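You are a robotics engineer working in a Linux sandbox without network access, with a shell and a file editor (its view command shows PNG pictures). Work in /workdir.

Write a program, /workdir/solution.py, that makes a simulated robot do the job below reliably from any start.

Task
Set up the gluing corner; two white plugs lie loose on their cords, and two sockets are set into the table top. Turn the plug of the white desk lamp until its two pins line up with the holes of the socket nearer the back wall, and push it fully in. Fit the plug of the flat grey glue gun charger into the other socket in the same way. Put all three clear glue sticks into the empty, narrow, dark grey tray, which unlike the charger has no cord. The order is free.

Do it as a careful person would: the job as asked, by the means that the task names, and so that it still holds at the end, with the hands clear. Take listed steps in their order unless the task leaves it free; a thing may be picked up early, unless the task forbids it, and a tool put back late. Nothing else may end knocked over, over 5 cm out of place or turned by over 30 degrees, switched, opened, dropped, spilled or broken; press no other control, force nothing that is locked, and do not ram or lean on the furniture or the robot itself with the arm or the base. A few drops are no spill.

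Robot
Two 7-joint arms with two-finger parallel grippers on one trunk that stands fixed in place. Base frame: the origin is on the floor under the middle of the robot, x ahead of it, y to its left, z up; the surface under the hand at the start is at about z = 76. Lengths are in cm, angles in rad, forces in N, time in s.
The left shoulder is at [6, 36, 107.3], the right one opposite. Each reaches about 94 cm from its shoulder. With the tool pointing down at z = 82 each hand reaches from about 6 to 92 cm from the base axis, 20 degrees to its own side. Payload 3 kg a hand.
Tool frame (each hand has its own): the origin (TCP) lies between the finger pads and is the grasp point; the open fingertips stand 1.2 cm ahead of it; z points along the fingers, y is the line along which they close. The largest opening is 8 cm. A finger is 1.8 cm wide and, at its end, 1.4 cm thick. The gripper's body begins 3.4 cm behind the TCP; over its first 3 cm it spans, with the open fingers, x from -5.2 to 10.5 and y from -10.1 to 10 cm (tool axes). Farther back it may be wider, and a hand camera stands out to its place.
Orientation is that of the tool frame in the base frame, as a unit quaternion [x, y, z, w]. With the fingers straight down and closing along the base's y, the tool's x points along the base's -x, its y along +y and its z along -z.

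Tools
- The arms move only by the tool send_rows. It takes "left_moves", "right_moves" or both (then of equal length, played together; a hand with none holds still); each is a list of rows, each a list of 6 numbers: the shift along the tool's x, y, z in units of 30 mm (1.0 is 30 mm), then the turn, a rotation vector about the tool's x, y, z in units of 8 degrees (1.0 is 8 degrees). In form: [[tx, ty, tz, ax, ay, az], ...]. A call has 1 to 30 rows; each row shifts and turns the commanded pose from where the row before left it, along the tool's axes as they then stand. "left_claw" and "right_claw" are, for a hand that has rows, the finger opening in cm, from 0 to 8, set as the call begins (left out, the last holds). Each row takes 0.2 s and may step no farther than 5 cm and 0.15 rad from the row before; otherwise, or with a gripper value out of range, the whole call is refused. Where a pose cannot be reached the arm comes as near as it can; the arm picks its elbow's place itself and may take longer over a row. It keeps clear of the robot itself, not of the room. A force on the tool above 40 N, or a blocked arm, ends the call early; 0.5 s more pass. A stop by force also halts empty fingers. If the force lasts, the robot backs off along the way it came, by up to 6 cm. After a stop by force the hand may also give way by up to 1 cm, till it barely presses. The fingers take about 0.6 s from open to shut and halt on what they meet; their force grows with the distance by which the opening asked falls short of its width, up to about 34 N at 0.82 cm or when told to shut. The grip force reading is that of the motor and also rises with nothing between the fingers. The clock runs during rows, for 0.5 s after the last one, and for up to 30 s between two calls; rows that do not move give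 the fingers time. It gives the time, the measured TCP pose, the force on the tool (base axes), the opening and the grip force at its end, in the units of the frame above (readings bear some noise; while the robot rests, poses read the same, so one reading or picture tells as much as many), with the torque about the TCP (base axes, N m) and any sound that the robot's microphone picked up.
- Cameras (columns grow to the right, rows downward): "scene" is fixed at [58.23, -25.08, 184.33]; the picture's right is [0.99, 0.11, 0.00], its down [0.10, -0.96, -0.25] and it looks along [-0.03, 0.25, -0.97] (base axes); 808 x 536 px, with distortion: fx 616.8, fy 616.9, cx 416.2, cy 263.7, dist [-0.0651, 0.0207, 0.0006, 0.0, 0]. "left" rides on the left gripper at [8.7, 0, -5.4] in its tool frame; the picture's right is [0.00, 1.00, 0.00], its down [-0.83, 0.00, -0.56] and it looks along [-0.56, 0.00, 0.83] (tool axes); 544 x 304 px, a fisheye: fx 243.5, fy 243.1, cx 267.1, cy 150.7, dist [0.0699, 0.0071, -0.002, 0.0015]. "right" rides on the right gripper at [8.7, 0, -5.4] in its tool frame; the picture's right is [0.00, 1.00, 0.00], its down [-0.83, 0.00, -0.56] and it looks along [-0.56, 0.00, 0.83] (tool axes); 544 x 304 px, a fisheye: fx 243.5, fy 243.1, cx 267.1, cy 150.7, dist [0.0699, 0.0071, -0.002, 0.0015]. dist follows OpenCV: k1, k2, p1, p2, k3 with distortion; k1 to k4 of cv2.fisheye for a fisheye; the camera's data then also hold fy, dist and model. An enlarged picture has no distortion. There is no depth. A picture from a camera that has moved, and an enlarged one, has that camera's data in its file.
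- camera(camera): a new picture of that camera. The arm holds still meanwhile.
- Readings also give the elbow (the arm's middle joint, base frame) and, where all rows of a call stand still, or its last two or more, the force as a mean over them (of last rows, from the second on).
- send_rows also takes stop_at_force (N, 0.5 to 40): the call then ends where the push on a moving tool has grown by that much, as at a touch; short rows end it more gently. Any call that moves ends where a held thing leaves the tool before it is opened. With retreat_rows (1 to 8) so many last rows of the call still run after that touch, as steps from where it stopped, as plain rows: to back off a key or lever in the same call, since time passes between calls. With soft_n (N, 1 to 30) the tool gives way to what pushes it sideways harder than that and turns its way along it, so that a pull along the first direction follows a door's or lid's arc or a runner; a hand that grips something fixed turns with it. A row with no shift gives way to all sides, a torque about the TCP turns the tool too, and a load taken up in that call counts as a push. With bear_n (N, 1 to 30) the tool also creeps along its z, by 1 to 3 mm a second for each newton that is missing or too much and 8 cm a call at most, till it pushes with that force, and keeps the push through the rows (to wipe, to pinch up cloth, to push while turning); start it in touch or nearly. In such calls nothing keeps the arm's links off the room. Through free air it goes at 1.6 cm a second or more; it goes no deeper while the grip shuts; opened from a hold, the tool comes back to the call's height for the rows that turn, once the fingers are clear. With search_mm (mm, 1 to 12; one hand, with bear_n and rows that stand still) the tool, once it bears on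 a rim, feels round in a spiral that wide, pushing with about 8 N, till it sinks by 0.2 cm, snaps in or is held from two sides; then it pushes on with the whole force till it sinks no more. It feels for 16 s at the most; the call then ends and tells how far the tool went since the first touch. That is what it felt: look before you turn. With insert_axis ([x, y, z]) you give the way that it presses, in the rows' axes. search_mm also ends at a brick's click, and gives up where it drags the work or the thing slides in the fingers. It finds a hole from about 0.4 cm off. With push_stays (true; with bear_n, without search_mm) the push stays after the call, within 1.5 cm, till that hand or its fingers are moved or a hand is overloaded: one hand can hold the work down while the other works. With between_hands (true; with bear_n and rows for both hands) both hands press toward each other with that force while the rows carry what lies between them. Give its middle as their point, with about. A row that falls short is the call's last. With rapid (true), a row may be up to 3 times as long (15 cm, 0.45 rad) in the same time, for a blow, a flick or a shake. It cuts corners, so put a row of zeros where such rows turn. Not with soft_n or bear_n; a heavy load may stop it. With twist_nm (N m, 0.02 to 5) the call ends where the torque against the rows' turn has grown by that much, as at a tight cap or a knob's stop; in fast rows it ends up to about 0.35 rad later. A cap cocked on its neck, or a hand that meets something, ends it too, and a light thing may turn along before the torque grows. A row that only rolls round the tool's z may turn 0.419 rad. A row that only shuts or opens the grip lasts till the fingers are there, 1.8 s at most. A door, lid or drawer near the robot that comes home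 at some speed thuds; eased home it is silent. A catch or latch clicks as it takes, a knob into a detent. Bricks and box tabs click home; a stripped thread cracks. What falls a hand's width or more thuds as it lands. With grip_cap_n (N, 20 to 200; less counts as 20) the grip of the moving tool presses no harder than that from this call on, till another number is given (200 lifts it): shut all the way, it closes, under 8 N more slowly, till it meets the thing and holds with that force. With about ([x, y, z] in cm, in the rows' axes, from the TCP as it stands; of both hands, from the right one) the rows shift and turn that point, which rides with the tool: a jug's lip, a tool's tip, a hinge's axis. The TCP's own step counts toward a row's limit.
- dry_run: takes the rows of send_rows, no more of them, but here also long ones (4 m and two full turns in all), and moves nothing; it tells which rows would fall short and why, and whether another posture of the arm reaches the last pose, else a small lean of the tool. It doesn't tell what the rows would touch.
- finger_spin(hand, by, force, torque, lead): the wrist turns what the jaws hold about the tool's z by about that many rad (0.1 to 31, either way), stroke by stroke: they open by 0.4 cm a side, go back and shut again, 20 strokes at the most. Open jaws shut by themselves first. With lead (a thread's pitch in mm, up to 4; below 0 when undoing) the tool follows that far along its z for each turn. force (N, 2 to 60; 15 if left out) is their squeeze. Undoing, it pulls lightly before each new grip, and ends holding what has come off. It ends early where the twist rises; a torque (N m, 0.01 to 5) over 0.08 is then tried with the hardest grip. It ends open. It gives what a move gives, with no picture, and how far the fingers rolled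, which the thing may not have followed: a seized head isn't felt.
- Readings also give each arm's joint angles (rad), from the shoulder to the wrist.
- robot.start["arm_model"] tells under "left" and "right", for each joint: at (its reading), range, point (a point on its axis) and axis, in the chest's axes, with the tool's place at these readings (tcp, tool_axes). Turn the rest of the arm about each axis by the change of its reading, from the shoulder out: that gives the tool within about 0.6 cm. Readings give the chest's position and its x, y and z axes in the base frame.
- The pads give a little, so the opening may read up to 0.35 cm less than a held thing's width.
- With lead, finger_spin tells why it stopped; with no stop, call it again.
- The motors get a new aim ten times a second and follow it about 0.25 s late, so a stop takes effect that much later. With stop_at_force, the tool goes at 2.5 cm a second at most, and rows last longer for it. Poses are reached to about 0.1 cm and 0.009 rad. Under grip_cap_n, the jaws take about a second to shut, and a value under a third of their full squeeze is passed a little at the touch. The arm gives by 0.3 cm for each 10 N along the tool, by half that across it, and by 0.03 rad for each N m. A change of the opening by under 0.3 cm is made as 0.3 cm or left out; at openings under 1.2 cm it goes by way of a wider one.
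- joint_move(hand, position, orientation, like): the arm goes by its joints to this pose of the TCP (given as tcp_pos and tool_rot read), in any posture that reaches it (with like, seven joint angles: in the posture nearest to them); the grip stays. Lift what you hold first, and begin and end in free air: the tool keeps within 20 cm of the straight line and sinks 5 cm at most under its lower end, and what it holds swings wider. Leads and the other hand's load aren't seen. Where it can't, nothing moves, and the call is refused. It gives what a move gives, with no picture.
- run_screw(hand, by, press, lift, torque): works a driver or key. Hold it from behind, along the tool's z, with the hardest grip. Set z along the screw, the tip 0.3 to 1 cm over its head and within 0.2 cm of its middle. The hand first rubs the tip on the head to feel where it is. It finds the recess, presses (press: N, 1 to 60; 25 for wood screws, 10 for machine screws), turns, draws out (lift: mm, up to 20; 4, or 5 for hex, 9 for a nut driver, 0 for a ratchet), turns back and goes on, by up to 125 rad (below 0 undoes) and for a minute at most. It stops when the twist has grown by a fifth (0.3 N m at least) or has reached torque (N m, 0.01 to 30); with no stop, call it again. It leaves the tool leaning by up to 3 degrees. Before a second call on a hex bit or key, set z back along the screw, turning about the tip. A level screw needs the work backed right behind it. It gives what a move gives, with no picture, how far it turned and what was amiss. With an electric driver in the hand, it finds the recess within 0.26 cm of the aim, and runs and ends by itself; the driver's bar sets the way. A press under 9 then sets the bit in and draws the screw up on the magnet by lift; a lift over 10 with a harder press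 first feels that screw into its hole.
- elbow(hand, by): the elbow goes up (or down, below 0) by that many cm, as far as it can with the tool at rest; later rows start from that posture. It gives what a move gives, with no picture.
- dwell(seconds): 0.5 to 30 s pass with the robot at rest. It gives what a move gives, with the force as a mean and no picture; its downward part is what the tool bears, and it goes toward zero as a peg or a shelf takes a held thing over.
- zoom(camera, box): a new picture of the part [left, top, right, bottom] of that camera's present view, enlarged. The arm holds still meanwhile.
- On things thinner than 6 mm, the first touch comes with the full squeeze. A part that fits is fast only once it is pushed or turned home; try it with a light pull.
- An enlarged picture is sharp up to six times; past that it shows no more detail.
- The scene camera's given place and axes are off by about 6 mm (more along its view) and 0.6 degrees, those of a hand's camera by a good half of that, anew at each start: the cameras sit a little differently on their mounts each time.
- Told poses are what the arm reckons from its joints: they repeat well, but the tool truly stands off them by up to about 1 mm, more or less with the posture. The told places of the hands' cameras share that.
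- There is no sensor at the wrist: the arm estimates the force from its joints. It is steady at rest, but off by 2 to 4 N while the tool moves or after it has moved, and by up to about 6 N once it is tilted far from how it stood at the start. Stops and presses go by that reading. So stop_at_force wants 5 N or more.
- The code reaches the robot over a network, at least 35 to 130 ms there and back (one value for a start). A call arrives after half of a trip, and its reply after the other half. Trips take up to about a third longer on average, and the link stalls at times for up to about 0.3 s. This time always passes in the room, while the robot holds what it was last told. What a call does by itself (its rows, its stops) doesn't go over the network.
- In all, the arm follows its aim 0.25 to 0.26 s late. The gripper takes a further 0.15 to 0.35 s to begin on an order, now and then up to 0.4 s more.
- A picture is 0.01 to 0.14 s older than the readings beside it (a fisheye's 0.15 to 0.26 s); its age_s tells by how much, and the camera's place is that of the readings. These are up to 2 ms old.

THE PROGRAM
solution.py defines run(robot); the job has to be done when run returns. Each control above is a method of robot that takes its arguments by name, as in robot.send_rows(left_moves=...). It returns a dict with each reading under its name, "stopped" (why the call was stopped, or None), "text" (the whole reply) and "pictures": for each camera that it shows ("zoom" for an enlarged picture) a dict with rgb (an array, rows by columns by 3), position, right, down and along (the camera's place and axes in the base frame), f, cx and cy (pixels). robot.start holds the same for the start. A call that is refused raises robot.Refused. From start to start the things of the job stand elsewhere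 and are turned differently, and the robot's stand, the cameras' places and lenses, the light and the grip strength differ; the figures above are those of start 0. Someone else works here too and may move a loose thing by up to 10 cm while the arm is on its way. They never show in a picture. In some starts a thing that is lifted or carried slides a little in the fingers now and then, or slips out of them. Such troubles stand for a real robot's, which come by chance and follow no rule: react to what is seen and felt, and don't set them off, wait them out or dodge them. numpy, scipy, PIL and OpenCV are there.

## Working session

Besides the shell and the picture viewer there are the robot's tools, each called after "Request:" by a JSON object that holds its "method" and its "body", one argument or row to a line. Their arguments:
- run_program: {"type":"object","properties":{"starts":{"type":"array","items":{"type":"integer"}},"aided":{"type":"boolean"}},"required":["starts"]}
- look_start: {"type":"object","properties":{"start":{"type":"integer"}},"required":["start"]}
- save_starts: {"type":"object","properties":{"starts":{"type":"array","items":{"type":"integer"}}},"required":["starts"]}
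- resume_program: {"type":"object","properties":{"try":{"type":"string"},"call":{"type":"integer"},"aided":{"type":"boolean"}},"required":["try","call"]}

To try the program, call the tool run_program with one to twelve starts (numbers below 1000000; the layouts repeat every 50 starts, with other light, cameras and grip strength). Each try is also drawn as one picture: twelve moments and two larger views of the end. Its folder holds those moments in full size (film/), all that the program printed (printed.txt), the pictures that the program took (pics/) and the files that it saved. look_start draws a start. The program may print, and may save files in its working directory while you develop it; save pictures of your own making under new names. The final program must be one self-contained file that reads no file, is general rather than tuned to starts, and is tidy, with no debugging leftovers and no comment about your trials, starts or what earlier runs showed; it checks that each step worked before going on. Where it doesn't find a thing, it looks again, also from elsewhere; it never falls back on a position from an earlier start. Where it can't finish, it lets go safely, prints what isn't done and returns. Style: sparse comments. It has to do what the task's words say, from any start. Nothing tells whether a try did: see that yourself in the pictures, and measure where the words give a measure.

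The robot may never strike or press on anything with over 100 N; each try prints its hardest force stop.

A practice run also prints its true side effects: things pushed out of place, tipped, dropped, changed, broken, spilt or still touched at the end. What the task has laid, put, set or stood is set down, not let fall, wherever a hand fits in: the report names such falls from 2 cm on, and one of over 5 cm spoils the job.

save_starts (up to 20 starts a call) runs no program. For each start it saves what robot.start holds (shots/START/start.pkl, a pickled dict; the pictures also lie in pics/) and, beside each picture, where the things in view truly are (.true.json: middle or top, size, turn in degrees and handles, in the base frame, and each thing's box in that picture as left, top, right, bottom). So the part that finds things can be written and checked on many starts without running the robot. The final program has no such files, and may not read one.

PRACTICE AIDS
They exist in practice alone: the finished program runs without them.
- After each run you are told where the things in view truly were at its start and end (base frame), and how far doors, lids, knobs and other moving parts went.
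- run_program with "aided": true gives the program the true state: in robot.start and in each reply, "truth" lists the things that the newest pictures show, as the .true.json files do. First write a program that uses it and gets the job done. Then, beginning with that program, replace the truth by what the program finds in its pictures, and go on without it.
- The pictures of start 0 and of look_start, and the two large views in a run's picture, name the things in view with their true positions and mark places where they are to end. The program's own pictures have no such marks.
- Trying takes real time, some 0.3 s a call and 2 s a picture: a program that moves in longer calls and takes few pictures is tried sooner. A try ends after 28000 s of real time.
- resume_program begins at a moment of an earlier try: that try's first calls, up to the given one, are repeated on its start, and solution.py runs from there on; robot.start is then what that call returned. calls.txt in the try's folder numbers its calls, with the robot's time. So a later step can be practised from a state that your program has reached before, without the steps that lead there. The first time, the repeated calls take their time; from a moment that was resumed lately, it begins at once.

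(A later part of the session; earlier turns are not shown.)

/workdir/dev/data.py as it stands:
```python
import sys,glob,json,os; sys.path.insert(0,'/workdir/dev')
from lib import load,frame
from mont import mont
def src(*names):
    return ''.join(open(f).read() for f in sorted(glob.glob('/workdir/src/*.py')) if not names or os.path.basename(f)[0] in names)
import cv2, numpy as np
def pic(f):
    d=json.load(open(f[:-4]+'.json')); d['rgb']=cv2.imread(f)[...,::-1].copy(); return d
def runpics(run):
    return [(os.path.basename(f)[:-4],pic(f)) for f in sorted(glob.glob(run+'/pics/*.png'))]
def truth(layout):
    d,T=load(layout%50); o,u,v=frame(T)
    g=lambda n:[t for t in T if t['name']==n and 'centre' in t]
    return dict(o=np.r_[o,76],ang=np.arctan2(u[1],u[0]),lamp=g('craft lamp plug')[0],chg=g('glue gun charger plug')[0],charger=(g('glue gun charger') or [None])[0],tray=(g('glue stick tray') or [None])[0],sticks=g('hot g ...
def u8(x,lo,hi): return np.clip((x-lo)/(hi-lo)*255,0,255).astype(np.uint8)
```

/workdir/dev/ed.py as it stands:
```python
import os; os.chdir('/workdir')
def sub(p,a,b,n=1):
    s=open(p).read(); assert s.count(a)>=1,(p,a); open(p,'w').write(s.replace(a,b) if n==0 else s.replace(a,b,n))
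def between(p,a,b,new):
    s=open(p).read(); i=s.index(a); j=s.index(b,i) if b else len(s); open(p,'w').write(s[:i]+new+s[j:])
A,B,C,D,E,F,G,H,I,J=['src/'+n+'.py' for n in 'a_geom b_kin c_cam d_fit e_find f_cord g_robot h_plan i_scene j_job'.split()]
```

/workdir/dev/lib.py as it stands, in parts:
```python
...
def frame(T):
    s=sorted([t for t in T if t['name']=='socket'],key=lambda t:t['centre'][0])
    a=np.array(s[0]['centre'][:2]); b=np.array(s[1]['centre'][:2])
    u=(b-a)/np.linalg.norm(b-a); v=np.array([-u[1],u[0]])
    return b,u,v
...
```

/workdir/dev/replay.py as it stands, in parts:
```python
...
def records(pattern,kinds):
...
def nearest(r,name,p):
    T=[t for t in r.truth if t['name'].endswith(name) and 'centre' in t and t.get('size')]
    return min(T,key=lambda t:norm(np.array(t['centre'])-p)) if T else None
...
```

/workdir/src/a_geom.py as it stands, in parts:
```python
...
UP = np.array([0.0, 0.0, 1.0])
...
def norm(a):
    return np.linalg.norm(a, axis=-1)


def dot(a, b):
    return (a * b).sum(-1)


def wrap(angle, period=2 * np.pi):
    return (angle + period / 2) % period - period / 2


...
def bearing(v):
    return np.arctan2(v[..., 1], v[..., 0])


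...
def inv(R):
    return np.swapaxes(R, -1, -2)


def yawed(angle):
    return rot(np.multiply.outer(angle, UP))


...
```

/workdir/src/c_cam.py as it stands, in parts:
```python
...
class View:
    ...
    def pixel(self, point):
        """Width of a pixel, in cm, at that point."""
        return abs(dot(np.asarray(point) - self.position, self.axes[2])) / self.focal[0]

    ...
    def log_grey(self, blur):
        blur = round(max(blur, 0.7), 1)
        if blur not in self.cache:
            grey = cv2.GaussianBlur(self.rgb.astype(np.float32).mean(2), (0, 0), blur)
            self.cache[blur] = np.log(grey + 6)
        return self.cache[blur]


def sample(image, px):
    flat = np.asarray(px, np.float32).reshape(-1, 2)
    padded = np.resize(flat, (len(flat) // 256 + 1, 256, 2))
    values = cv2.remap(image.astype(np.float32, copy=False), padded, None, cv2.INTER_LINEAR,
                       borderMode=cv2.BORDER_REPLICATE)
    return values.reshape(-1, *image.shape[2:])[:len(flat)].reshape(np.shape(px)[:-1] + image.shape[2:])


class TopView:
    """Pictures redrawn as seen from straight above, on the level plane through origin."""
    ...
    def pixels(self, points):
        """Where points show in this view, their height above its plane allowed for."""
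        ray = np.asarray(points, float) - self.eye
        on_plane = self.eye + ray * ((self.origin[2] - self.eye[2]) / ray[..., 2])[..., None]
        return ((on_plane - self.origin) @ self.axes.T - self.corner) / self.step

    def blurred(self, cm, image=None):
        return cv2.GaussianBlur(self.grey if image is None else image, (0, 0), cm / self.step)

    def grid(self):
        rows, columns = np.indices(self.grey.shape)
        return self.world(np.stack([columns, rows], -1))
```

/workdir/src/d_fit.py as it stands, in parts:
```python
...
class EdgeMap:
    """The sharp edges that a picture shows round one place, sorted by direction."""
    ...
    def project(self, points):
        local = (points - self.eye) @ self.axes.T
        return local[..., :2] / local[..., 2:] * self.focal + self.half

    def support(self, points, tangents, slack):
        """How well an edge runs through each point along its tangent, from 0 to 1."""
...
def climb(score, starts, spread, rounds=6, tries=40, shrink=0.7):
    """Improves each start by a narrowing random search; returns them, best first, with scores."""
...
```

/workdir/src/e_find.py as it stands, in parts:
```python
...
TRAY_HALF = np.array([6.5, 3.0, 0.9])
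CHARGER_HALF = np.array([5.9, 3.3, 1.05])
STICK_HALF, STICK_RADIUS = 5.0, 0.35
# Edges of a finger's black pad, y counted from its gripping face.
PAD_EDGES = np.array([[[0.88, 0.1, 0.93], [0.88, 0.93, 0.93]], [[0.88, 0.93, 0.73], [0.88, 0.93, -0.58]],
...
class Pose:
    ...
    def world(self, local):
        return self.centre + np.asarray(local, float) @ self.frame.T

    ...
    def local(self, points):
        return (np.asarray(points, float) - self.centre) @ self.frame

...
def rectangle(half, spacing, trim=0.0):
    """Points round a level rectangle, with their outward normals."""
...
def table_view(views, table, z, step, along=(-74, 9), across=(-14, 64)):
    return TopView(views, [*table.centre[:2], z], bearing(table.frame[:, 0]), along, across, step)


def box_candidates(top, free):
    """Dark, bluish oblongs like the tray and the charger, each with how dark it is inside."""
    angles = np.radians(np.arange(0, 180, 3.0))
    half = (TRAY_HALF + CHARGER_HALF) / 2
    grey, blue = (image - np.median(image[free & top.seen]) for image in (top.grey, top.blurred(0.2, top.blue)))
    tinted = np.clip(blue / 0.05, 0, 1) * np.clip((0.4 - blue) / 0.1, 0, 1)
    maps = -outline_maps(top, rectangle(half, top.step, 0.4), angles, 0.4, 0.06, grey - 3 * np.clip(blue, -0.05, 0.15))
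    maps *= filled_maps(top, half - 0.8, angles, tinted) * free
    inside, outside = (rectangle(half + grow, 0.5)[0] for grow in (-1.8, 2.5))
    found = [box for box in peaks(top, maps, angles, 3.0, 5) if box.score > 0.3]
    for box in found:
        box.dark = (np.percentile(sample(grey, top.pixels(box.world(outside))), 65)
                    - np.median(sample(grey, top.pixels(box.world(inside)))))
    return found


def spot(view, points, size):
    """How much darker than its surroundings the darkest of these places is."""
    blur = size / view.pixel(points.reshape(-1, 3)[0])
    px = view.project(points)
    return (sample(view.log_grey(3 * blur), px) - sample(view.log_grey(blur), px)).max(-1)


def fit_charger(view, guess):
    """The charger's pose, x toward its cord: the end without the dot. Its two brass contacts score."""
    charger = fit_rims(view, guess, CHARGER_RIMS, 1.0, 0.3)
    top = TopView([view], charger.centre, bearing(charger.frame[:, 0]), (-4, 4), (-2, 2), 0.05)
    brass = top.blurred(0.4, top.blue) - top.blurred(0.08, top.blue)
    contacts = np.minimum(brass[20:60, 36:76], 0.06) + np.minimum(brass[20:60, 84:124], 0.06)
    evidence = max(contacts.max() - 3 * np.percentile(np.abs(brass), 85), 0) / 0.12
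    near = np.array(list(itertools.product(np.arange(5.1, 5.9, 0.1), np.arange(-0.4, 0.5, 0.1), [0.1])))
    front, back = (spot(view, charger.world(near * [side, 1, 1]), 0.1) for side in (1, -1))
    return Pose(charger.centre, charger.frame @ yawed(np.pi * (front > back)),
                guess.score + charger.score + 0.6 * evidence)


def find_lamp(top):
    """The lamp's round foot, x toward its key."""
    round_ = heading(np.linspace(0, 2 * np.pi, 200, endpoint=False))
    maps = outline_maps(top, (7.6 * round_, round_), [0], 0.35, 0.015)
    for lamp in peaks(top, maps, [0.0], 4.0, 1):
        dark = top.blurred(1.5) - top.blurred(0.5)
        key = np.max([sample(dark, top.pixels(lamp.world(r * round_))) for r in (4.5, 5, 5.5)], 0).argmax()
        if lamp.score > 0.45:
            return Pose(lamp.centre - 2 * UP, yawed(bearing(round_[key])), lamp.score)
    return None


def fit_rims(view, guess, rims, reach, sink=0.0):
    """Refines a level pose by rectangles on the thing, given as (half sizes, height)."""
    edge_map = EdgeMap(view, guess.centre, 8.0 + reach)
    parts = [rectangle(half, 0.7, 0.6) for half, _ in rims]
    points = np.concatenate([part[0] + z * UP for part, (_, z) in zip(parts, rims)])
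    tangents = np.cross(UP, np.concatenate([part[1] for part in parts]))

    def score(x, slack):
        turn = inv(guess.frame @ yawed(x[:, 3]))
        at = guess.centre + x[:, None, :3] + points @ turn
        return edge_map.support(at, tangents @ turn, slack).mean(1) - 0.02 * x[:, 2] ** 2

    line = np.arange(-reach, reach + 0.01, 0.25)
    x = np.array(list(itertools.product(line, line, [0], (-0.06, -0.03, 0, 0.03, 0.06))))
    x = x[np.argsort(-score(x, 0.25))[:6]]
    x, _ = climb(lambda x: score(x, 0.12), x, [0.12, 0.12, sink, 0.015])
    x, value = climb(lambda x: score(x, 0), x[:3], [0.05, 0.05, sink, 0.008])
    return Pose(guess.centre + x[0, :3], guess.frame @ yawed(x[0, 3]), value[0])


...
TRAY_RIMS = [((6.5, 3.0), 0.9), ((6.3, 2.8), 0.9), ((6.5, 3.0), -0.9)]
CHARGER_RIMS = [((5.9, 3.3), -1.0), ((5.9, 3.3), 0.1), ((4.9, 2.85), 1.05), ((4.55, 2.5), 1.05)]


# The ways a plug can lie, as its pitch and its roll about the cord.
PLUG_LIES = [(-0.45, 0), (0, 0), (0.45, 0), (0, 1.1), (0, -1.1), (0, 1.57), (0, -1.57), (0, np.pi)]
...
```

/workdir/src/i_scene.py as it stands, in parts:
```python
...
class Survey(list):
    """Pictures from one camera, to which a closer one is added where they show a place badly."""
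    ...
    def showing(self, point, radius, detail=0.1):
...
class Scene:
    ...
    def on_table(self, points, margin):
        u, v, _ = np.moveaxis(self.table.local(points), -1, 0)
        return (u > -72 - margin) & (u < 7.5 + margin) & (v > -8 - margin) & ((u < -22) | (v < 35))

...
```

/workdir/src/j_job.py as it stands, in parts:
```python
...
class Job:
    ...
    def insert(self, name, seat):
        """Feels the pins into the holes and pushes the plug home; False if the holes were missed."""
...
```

View /workdir/dev/a.png

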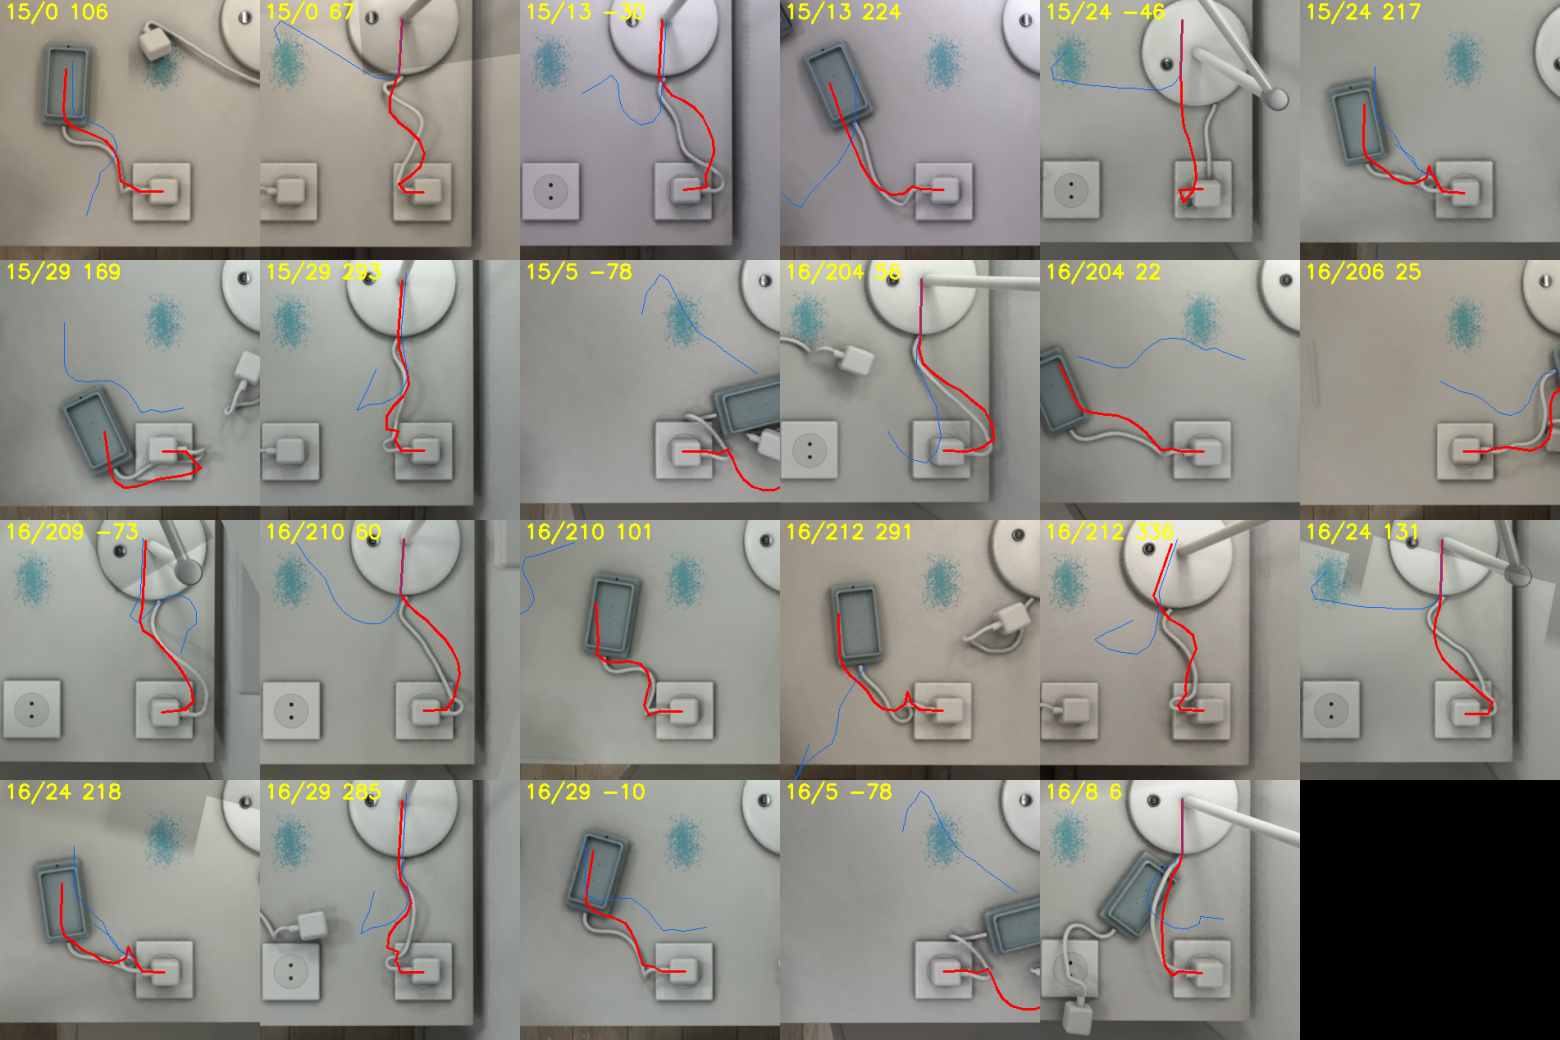

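```bash
cd /workdir
python3 - <<'E'
import sys; sys.path.insert(0,'dev')
from ed import *
between(E,'def fit_rims(','# The ways a plug can lie','''def fit_level(score, guess, reach):
    """Refines a level pose by a score of (centres, frames, slack)."""
    def value(slack):
        return lambda x: score(guess.centre + x[:, None, :3], inv(guess.frame @ yawed(x[:, 3])), slack)

    line = np.arange(-reach, reach + 0.01, 0.25)
    x = np.array(list(itertools.product(line, line, [0], (-0.06, -0.03, 0, 0.03, 0.06))))
    x = x[np.argsort(-value(0.25)(x))[:6]]
    x, _ = climb(value(0.12), x, [0.12, 0.12, 0, 0.015])
    x, values = climb(value(0), x[:3], [0.05, 0.05, 0, 0.008])
    return Pose(guess.centre + x[0, :3], guess.frame @ yawed(x[0, 3]), values[0])


def fit_tray(view, guess, reach):
    """Refines the tray's pose; the score is the share of its outline that parts dark from light."""
    points, normals = rectangle(TRAY_HALF, 0.4, 0.6)
    walls_in_sight = dot(guess.local(view.position) - points, normals) > 0
    points[:, 2] = np.where(walls_in_sight, -1, 1) * TRAY_HALF[2]
    grey = view.log_grey(0.06 / view.pixel(guess.centre))

    def score(centres, turns, slack):
        outer, inner = (sample(grey, view.project(centres + (points + at * normals) @ turns))
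                        for at in (0.2 + slack, -0.2 - slack))
        return np.clip((outer - inner) / 0.4, 0, 1).mean(1)

    return fit_level(score, guess, reach)


def fit_charger(view, guess):
    """The charger's pose, x toward its cord: the end without the dot. Its two brass contacts score."""
    edge_map = EdgeMap(view, guess.centre, 9.0)
    parts = [rectangle(half, 0.7, 0.6) for half, _ in CHARGER_RIMS]
    points = np.concatenate([part[0] + z * UP for part, (_, z) in zip(parts, CHARGER_RIMS)])
    tangents = np.cross(UP, np.concatenate([part[1] for part in parts]))
    charger = fit_level(lambda centres, turns, slack:
                        edge_map.support(centres + points @ turns, tangents @ turns, slack).mean(1), guess, 1.0)
    top = TopView([view], charger.centre, bearing(charger.frame[:, 0]), (-4, 4), (-2, 2), 0.05)
    brass = top.blurred(0.4, top.blue) - top.blurred(0.08, top.blue)
    contacts = np.minimum(brass[20:60, 36:76], 0.06) + np.minimum(brass[20:60, 84:124], 0.06)
    evidence = max(contacts.max() - 3 * np.percentile(np.abs(brass), 85), 0) / 0.12
    near = np.array(list(itertools.product(np.arange(5.1, 5.9, 0.1), np.arange(-0.4, 0.5, 0.1), [0.1])))
    front, back = (spot(view, charger.world(near * [side, 1, 1]), 0.1) for side in (1, -1))
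    return Pose(charger.centre, charger.frame @ yawed(np.pi * (front > back)),
                guess.score + charger.score + 0.6 * evidence)


''')
between(E,'def fit_charger(','def find_lamp(','')
sub(E,'STICK_HALF, STICK_RADIUS = 5.0, 0.35\n','CHARGER_RIMS = [((5.9, 3.3), -1.0), ((5.9, 3.3), 0.1), ((4.9, 2.85), 1.05), ((4.55, 2.5), 1.05)]\nSTICK_HALF, STICK_RADIUS = 5.0, 0.35\n')
sub(E,"- np.median(sample(grey, top.pixels(box.world(inside)))))","- np.percentile(sample(grey, top.pixels(box.world(inside))), 30))")
sub(E,"for grow in (-1.8, 2.5))","for grow in (-1.2, 2.5))")
E
cat > dev/t_tray4.py <<'E'
from replay import *
E_=[]
for r in records('01[56]_*',['tray']):
    tray=fit_tray(r.view,r.tray,1.5); t=nearest(r,'tray',tray.centre)
    off=[fit_tray(r.view,Pose(r.tray.world(d),r.tray.frame),1.5).score for d in ([3.5,0,0],[-3.5,0,0],[0,3,0],[0,-3,0],[6,0,0])]
    if t and 'centre' in t: E_.append([*((tray.centre-t['centre'])@tray.frame)[:2],wrap(np.degrees(bearing(tray.frame[:,0]))-t['yaw'],180),tray.score,*off])
E_=np.array(E_); print(len(E_)); print(E_.mean(0)); print(E_.min(0)); print(E_.max(0))
for r in records('016_*',['survey']):
    if r.n>130: continue
    V=Survey(None,r.views); S=r.scene; top=table_view(V,S.table,77,0.2); B=box_candidates(top,S.on_table(top.grid(),2)); T=truth(r.start)['tray']
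    print(r.start,r.n,' '.join('(%.2f d%.2f t%.2f c%.2f%s)'%(b.score,b.dark,fit_tray(V.showing(b.centre,8),b,1.0).score,fit_charger(V.showing(b.centre,8),b).score,'T' if T and norm((b.centre-T['centre'])[:2])<2 else '') for b in B[:3]))
E
cd dev && python3 t_tray4.py
```

```text
50
[-0.01  0.03 -0.05  0.77  0.55  0.54  0.53  0.52  0.4 ]
[-0.26 -0.36 -5.07  0.64  0.36  0.4   0.3   0.33  0.26]
[0.18 0.31 2.21 0.91 0.85 0.81 0.86 0.87 0.7 ]
204 17 (0.82 d0.85 t0.79 c1.12T) (0.72 d0.52 t0.52 c1.67) (0.42 d0.79 t0.56 c0.70)
204 62 (0.82 d0.85 t0.77 c1.14T) (0.72 d0.52 t0.52 c1.67) (0.42 d0.83 t0.58 c0.72)
204 105 (0.82 d0.85 t0.77 c1.14T) (0.73 d0.46 t0.54 c1.70) (0.43 d0.81 t0.58 c0.73)
206 16 (0.79 d0.82 t0.84 c1.10T) (0.72 d0.34 t0.65 c1.63) (0.43 d0.79 t0.55 c0.70)
206 36 (0.79 d0.83 t0.84 c1.09T) (0.72 d0.35 t0.65 c1.64) (0.45 d0.78 t0.63 c0.72)
206 44 (0.79 d0.83 t0.84 c1.09T) (0.72 d0.36 t0.65 c1.63) (0.45 d0.78 t0.63 c0.72)
206 80 (0.79 d0.82 t0.84 c1.09T) (0.71 d0.39 t0.58 c1.62) (0.45 d0.78 t0.63 c0.72)
206 127 (0.76 d0.81 t0.84 c1.07T) (0.70 d0.39 t0.62 c1.62) (0.44 d0.77 t0.63 c0.71)
209 18 (0.74 d0.82 t0.71 c1.02T) (0.54 d0.33 t0.68 c1.57) (0.46 d0.81 t0.52 c0.75)
209 68 (0.72 d0.87 t0.73 c0.97T) (0.54 d0.34 t0.68 c1.57) (0.43 d0.75 t0.53 c0.66)
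209 116 (0.76 d0.86 t0.68 c1.01T) (0.59 d0.38 t0.65 c1.60) (0.43 d0.75 t0.49 c0.65)
210 16 (0.73 d0.41 t0.61 c1.75) (0.47 d0.75 t0.83 c0.77T) (0.34 d0.33 t0.60 c0.89)
210 62 (0.73 d0.41 t0.61 c1.76) (0.50 d0.76 t0.82 c0.80T) (0.34 d0.33 t0.60 c0.88)
210 97 (0.72 d0.39 t0.56 c1.72) (0.46 d0.75 t0.83 c0.76T) (0.31 d0.36 t0.57 c0.89)
211 15 (0.75 d0.91 t0.77 c1.08T) (0.64 d0.45 t0.52 c1.49) (0.40 d0.78 t0.49 c0.69)
211 52 (0.74 d0.70 t0.72 c1.04T) (0.64 d0.45 t0.52 c1.48) (0.38 d0.64 t0.50 c0.71)
211 59 (0.73 d0.70 t0.72 c1.05T) (0.64 d0.45 t0.52 c1.48) (0.38 d0.70 t0.56 c0.72)
211 114 (0.74 d0.70 t0.71 c1.04T) (0.37 d0.70 t0.49 c0.71) (0.37 d0.63 t0.47 c0.64)
211 121 (0.74 d0.70 t0.72 c1.04T) (0.38 d0.70 t0.50 c0.71) (0.38 d0.63 t0.47 c0.65)
211 128 (0.73 d0.70 t0.72 c1.05T) (0.38 d0.69 t0.51 c0.71) (0.37 d0.64 t0.47 c0.64)
212 17 (0.82 d0.94 t0.66 c1.16T) (0.71 d0.63 t0.48 c1.66) (0.43 d0.87 t0.41 c0.68)
212 52 (0.82 d0.91 t0.66 c1.19T) (0.71 d0.63 t0.48 c1.67) (0.42 d0.92 t0.41 c0.70)
212 72 (0.82 d0.91 t0.62 c1.16T) (0.71 d0.63 t0.48 c1.66) (0.43 d0.91 t0.38 c0.65)
212 93 (0.82 d0.92 t0.63 c1.16T) (0.71 d0.63 t0.47 c1.64) (0.42 d0.91 t0.39 c0.64)
212 128 (0.82 d0.99 t0.76 c1.08T) (0.72 d0.62 t0.58 c1.66) (0.44 d0.87 t0.55 c0.74)
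24 15 (0.82 d0.84 t0.68 c1.14T) (0.72 d0.39 t0.51 c1.78) (0.42 d0.84 t0.50 c0.70)
24 36 (0.82 d0.83 t0.68 c1.15T) (0.72 d0.39 t0.51 c1.78) (0.41 d0.80 t0.50 c0.71)
24 78 (0.82 d0.85 t0.69 c1.13T) (0.71 d0.41 t0.44 c1.80) (0.41 d0.81 t0.50 c0.69)
24 112 (0.82 d0.84 t0.68 c1.13T) (0.72 d0.42 t0.50 c1.70) (0.41 d0.81 t0.49 c0.69)
24 130 (0.82 d0.85 t0.67 c1.12T) (0.72 d0.42 t0.50 c1.70) (0.41 d0.83 t0.49 c0.69)
29 18 (0.79 d0.79 t0.83 c1.07T) (0.71 d0.56 t0.57 c1.66) (0.46 d0.76 t0.65 c0.70)
29 44 (0.79 d0.80 t0.83 c1.09T) (0.71 d0.57 t0.57 c1.67) (0.46 d0.76 t0.64 c0.73)
29 91 (0.79 d0.80 t0.83 c1.08T) (0.71 d0.57 t0.57 c1.66) (0.46 d0.76 t0.64 c0.73)
29 126 (0.79 d0.80 t0.83 c1.10T) (0.73 d0.62 t0.59 c1.68) (0.46 d0.76 t0.64 c0.75)
5 14 (0.79 d0.95 t0.78 c1.11T) (0.67 d0.53 t0.53 c1.62) (0.39 d0.94 t0.50 c0.66)
5 59 (0.79 d0.98 t0.77 c1.10T) (0.67 d0.53 t0.53 c1.62) (0.41 d0.86 t0.43 c0.69)
5 74 (0.79 d0.99 t0.78 c1.09T) (0.69 d0.52 t0.53 c1.64) (0.41 d0.88 t0.43 c0.66)
8 16 (0.81 d0.77 t0.66 c1.16T) (0.59 d0.44 t0.57 c1.23) (0.45 d0.69 t0.50 c0.77)
8 66 (0.80 d0.69 t0.73 c1.15T) (0.59 d0.44 t0.57 c1.23) (0.44 d0.56 t0.45 c0.75)
8 110 (0.80 d0.69 t0.65 c1.14T) (0.62 d0.46 t0.42 c1.07) (0.43 d0.56 t0.42 c0.74)
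```

View /workdir/start0/pics/000_right.png

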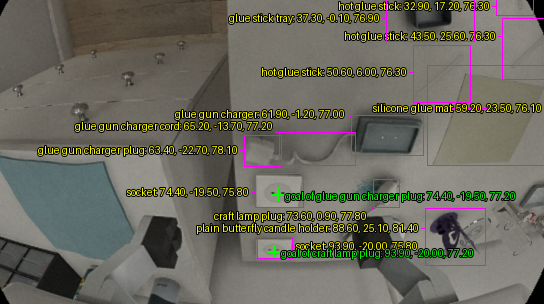

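```bash
cd /workdir && wc -l src/*.py && cat src/a_geom.py src/f_cord.py dev/rod.py
```

```text
    88 src/a_geom.py
    89 src/b_kin.py
   118 src/c_cam.py
   157 src/d_fit.py
   394 src/e_find.py
    64 src/f_cord.py
   211 src/g_robot.py
   282 src/h_plan.py
   199 src/i_scene.py
   529 src/j_job.py
  2131 total
"""Gluing corner: plug in the lamp and the charger, and put the glue sticks into their tray."""

import collections
import copy
import functools
import itertools
import re

import cv2
import numpy as np
from scipy import ndimage, optimize
from scipy.spatial import cKDTree
from scipy.spatial.transform import Rotation

UP = np.array([0.0, 0.0, 1.0])
DOWN_TOOL = np.diag([1.0, -1.0, -1.0])
TABLE_Z = 76.0


# ---------------------------------------------------------------- geometry

def unit(a):
    a = np.asarray(a, float)
    return a / np.maximum(np.linalg.norm(a, axis=-1, keepdims=True), 1e-12)


def norm(a):
    return np.linalg.norm(a, axis=-1)


def dot(a, b):
    return (a * b).sum(-1)


def wrap(angle, period=2 * np.pi):
    return (angle + period / 2) % period - period / 2


def heading(angle):
    return np.stack([np.cos(angle), np.sin(angle), 0 * angle], -1)


def bearing(v):
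    return np.arctan2(v[..., 1], v[..., 0])


def rot(v):
    v = np.asarray(v, float)
    return Rotation.from_rotvec(v.reshape(-1, 3)).as_matrix().reshape(v.shape + (3,))


def rotvec(R):
    return Rotation.from_matrix(R.reshape(-1, 3, 3)).as_rotvec().reshape(R.shape[:-1])


def turned(R, v):
    return (R @ np.asarray(v, float)[..., None])[..., 0]


def inv(R):
    return np.swapaxes(R, -1, -2)


def yawed(angle):
    return rot(np.multiply.outer(angle, UP))


def tool_frame(azimuth, pitch=0.0):
    """Tool x points along azimuth; the fingers lean that way by pitch."""
    return yawed(azimuth) @ rot(np.multiply.outer(pitch, [0, -1.0, 0])) @ DOWN_TOOL


def swing_twist(R):
    """Splits a tool frame into its lean (a level rotation vector) and its azimuth."""
    z = R[..., 2]
    swing = unit(np.cross(-UP, z)) * np.arccos(np.clip(-z[..., 2], -1, 1))[..., None]
    return swing, bearing((rot(-swing) @ R)[..., 0])


def from_swing_twist(swing, azimuth):
    return rot(swing) @ yawed(azimuth) @ DOWN_TOOL


def box_distance(points, half):
    d = np.abs(points) - half
    return norm(np.maximum(d, 0)) + np.minimum(d.max(-1), 0)


# ---------------------------------------------------------------- cords

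CORD_LENGTH = {"lamp": 21.5, "charger": 19.5}
CORD_STEP = 0.5
CORD_TURNS = 32
OUTLET = {"lamp": np.array([0.5, 8.0, 0.6]), "charger": np.array([5.9, 0, -0.4])}


def cord_maps(top):
    """For each direction, how much each place looks like a light cord running that way."""
    reach = int(0.9 / top.step)
    y, x = np.mgrid[-reach:reach + 1, -reach:reach + 1] * top.step
    maps = []
    for angle in np.arange(CORD_TURNS // 2) * 2 * np.pi / CORD_TURNS:
        along, across = x * np.cos(angle) + y * np.sin(angle), y * np.cos(angle) - x * np.sin(angle)
        bands = [np.exp(-0.5 * ((across - at) / width) ** 2 - 0.5 * (along / 0.25) ** 2)
                 for at, width in ((0, 0.12), (-0.42, 0.08), (0.42, 0.08))]
        middle, left, right = (cv2.filter2D(top.grey, -1, band / band.sum()) for band in bands)
        maps.append(np.minimum(middle - left, middle - right))
    maps = np.array(maps)
    best = maps.max(0)
    return np.tanh(np.maximum(maps, 0) / 0.08) * (np.maximum(maps, 0) / (np.maximum(best, 0) + 0.005)) ** 2


def trace_cord(top, maps, covered, start, way, length):
    """The likeliest paths of a cord from a point on, step by step; covered places count as neutral."""
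    px, turn = top.pixels(start)[None], np.array([bearing(way) - top.angle])
    gain, steps = np.zeros(1), []
    bends = np.array([-0.9, -0.6, -0.4, -0.2, 0, 0.2, 0.4, 0.6, 0.9, np.pi])
    cost = np.minimum(1.2 * bends ** 2 + 0.2 * np.abs(bends), 3.0)
    size = np.array(top.grey.shape[::-1])
    for _ in range(int(length / CORD_STEP)):
        parent = np.repeat(np.arange(len(px)), len(bends))
        turn = (turn[:, None] + bends).ravel()
        px = px[parent] + heading(turn)[:, :2] * CORD_STEP / top.step
        column, row = np.clip(np.rint(px).astype(int), 0, size - 1).T
        k = np.rint(turn / (2 * np.pi) * CORD_TURNS).astype(int) % CORD_TURNS
        look = maps[k % len(maps), row, column]
        look = np.where(covered[row, column], np.maximum(look, 0.35), look)
        gain = (gain[:, None] - cost).ravel() + 2 * (np.minimum(look, 0.6) - 0.6)
        order = np.argsort(-gain)
        cell = (np.rint(px[order] * top.step / 0.25) @ [1, 1000] * CORD_TURNS + k[order]).astype(int)
        keep = order[np.sort(np.unique(cell, return_index=True)[1])[:6000]]
        px, turn, gain = px[keep], turn[keep], gain[keep]
        steps.append((top.world(px), turn + top.angle, gain, parent[keep]))
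    return steps


def cord_to(steps, end, full):
    """The traced path that best ends at a point after about a cord's length, with its score."""
    options = []
    for n, (points, _, gain, _) in enumerate(steps):
        length = (n + 1) * CORD_STEP
        value = gain - 4 * np.maximum(norm((points - end)[:, :2]) - 0.8, 0)
        value -= max(full - 1.5 - length, 0) + 3 * max(length - full, 0)
        options.append((value.max(), n, value.argmax()))
    score, n, k = max(options)
    path = []
    for points, _, _, parent in steps[n::-1]:
        path.append(points[k])
        k = parent[k]
    return score, np.array(path[::-1])


CORD_LINKS = 11
HOLD = 30.0


def flat(pose):
    return np.r_[pose.centre[:2], bearing(pose.frame[:, 0])]


class Cord:
    """A plug, its cord and its device as a level chain whose joints spring back to their present bends."""

    def __init__(self, plug, path, outlet, device, length):
        points = np.concatenate([[plug.world(SLEEVE_END)], path[:-1], [outlet]])[:, :2]
        along = np.r_[0, np.cumsum(norm(np.diff(points, axis=0)))]
        points = np.stack([np.interp(np.linspace(0, along[-1], CORD_LINKS + 1), along, x) for x in points.T], 1)
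        links = np.diff(np.concatenate([[plug.centre[:2]], points, [device.centre[:2]]]), axis=0)
        self.lengths, self.rest = norm(links), np.r_[plug.centre[:2], np.unwrap(bearing(links))]
        self.lengths[1:-1] *= max(length / self.lengths[1:-1].sum(), 1)
        self.ends = np.array([[*plug.centre[:2], self.rest[2]], [*device.centre[:2], self.rest[-1]]])

    def joints(self, states):
        links = self.lengths[:, None] * heading(states[:, 2:])[..., :2]
        return np.cumsum(np.concatenate([states[:, None, :2], links], 1), 1)

    def move(self, states, ends, held, moves, grip):
        """Moves one end, by shift and turn, while friction holds the other; returns new states and ends."""
        size = states.shape[1]
        bend = np.diff(np.eye(size)[2:], axis=0)
        scale = np.array([[1, 1, 1.5], [1, 1, 3.5]])
        J = np.zeros((len(states), 2, 3, size))
        J[:, :, [0, 1], [0, 1]] = J[:, 0, 2, 2] = J[:, 1, 2, -1] = 1
        ends, trail = ends.copy(), []
        for _ in range(24):
            ends[:, held] += moves / 24
            weight = np.full((len(states), 2), 10.0)
            for k in range(7):
                now = np.concatenate([self.joints(states)[:, [0, -1]], states[:, [2, -1], None]], 2)
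                error = (ends - now) * scale
                if k:
                    weight[:, 1 - held] = grip / (norm(error[:, 1 - held]) + 0.05)
                if k == 6:
                    break
                J[:, 1, :2, 2:] = inv(self.lengths[:, None] * heading(states[:, 2:] + np.pi / 2)[..., :2])
                A = (J * scale[..., None] * np.sqrt(weight)[..., None, None]).reshape(-1, 6, size)
                b = (error * np.sqrt(weight)[..., None]).reshape(-1, 6)
                pull = turned(inv(A), b) - (states - self.rest) @ bend.T @ bend
                states = states + np.linalg.solve(inv(A) @ A + bend.T @ bend + 0.3 * np.eye(size) * (np.arange(size) > 1), pull[..., None])[..., 0]
            ends[:, 1 - held] = now[:, 1 - held] if grip < HOLD else ends[:, 1 - held]
            trail.append(ends.copy())
        return states, np.array(trail)
```

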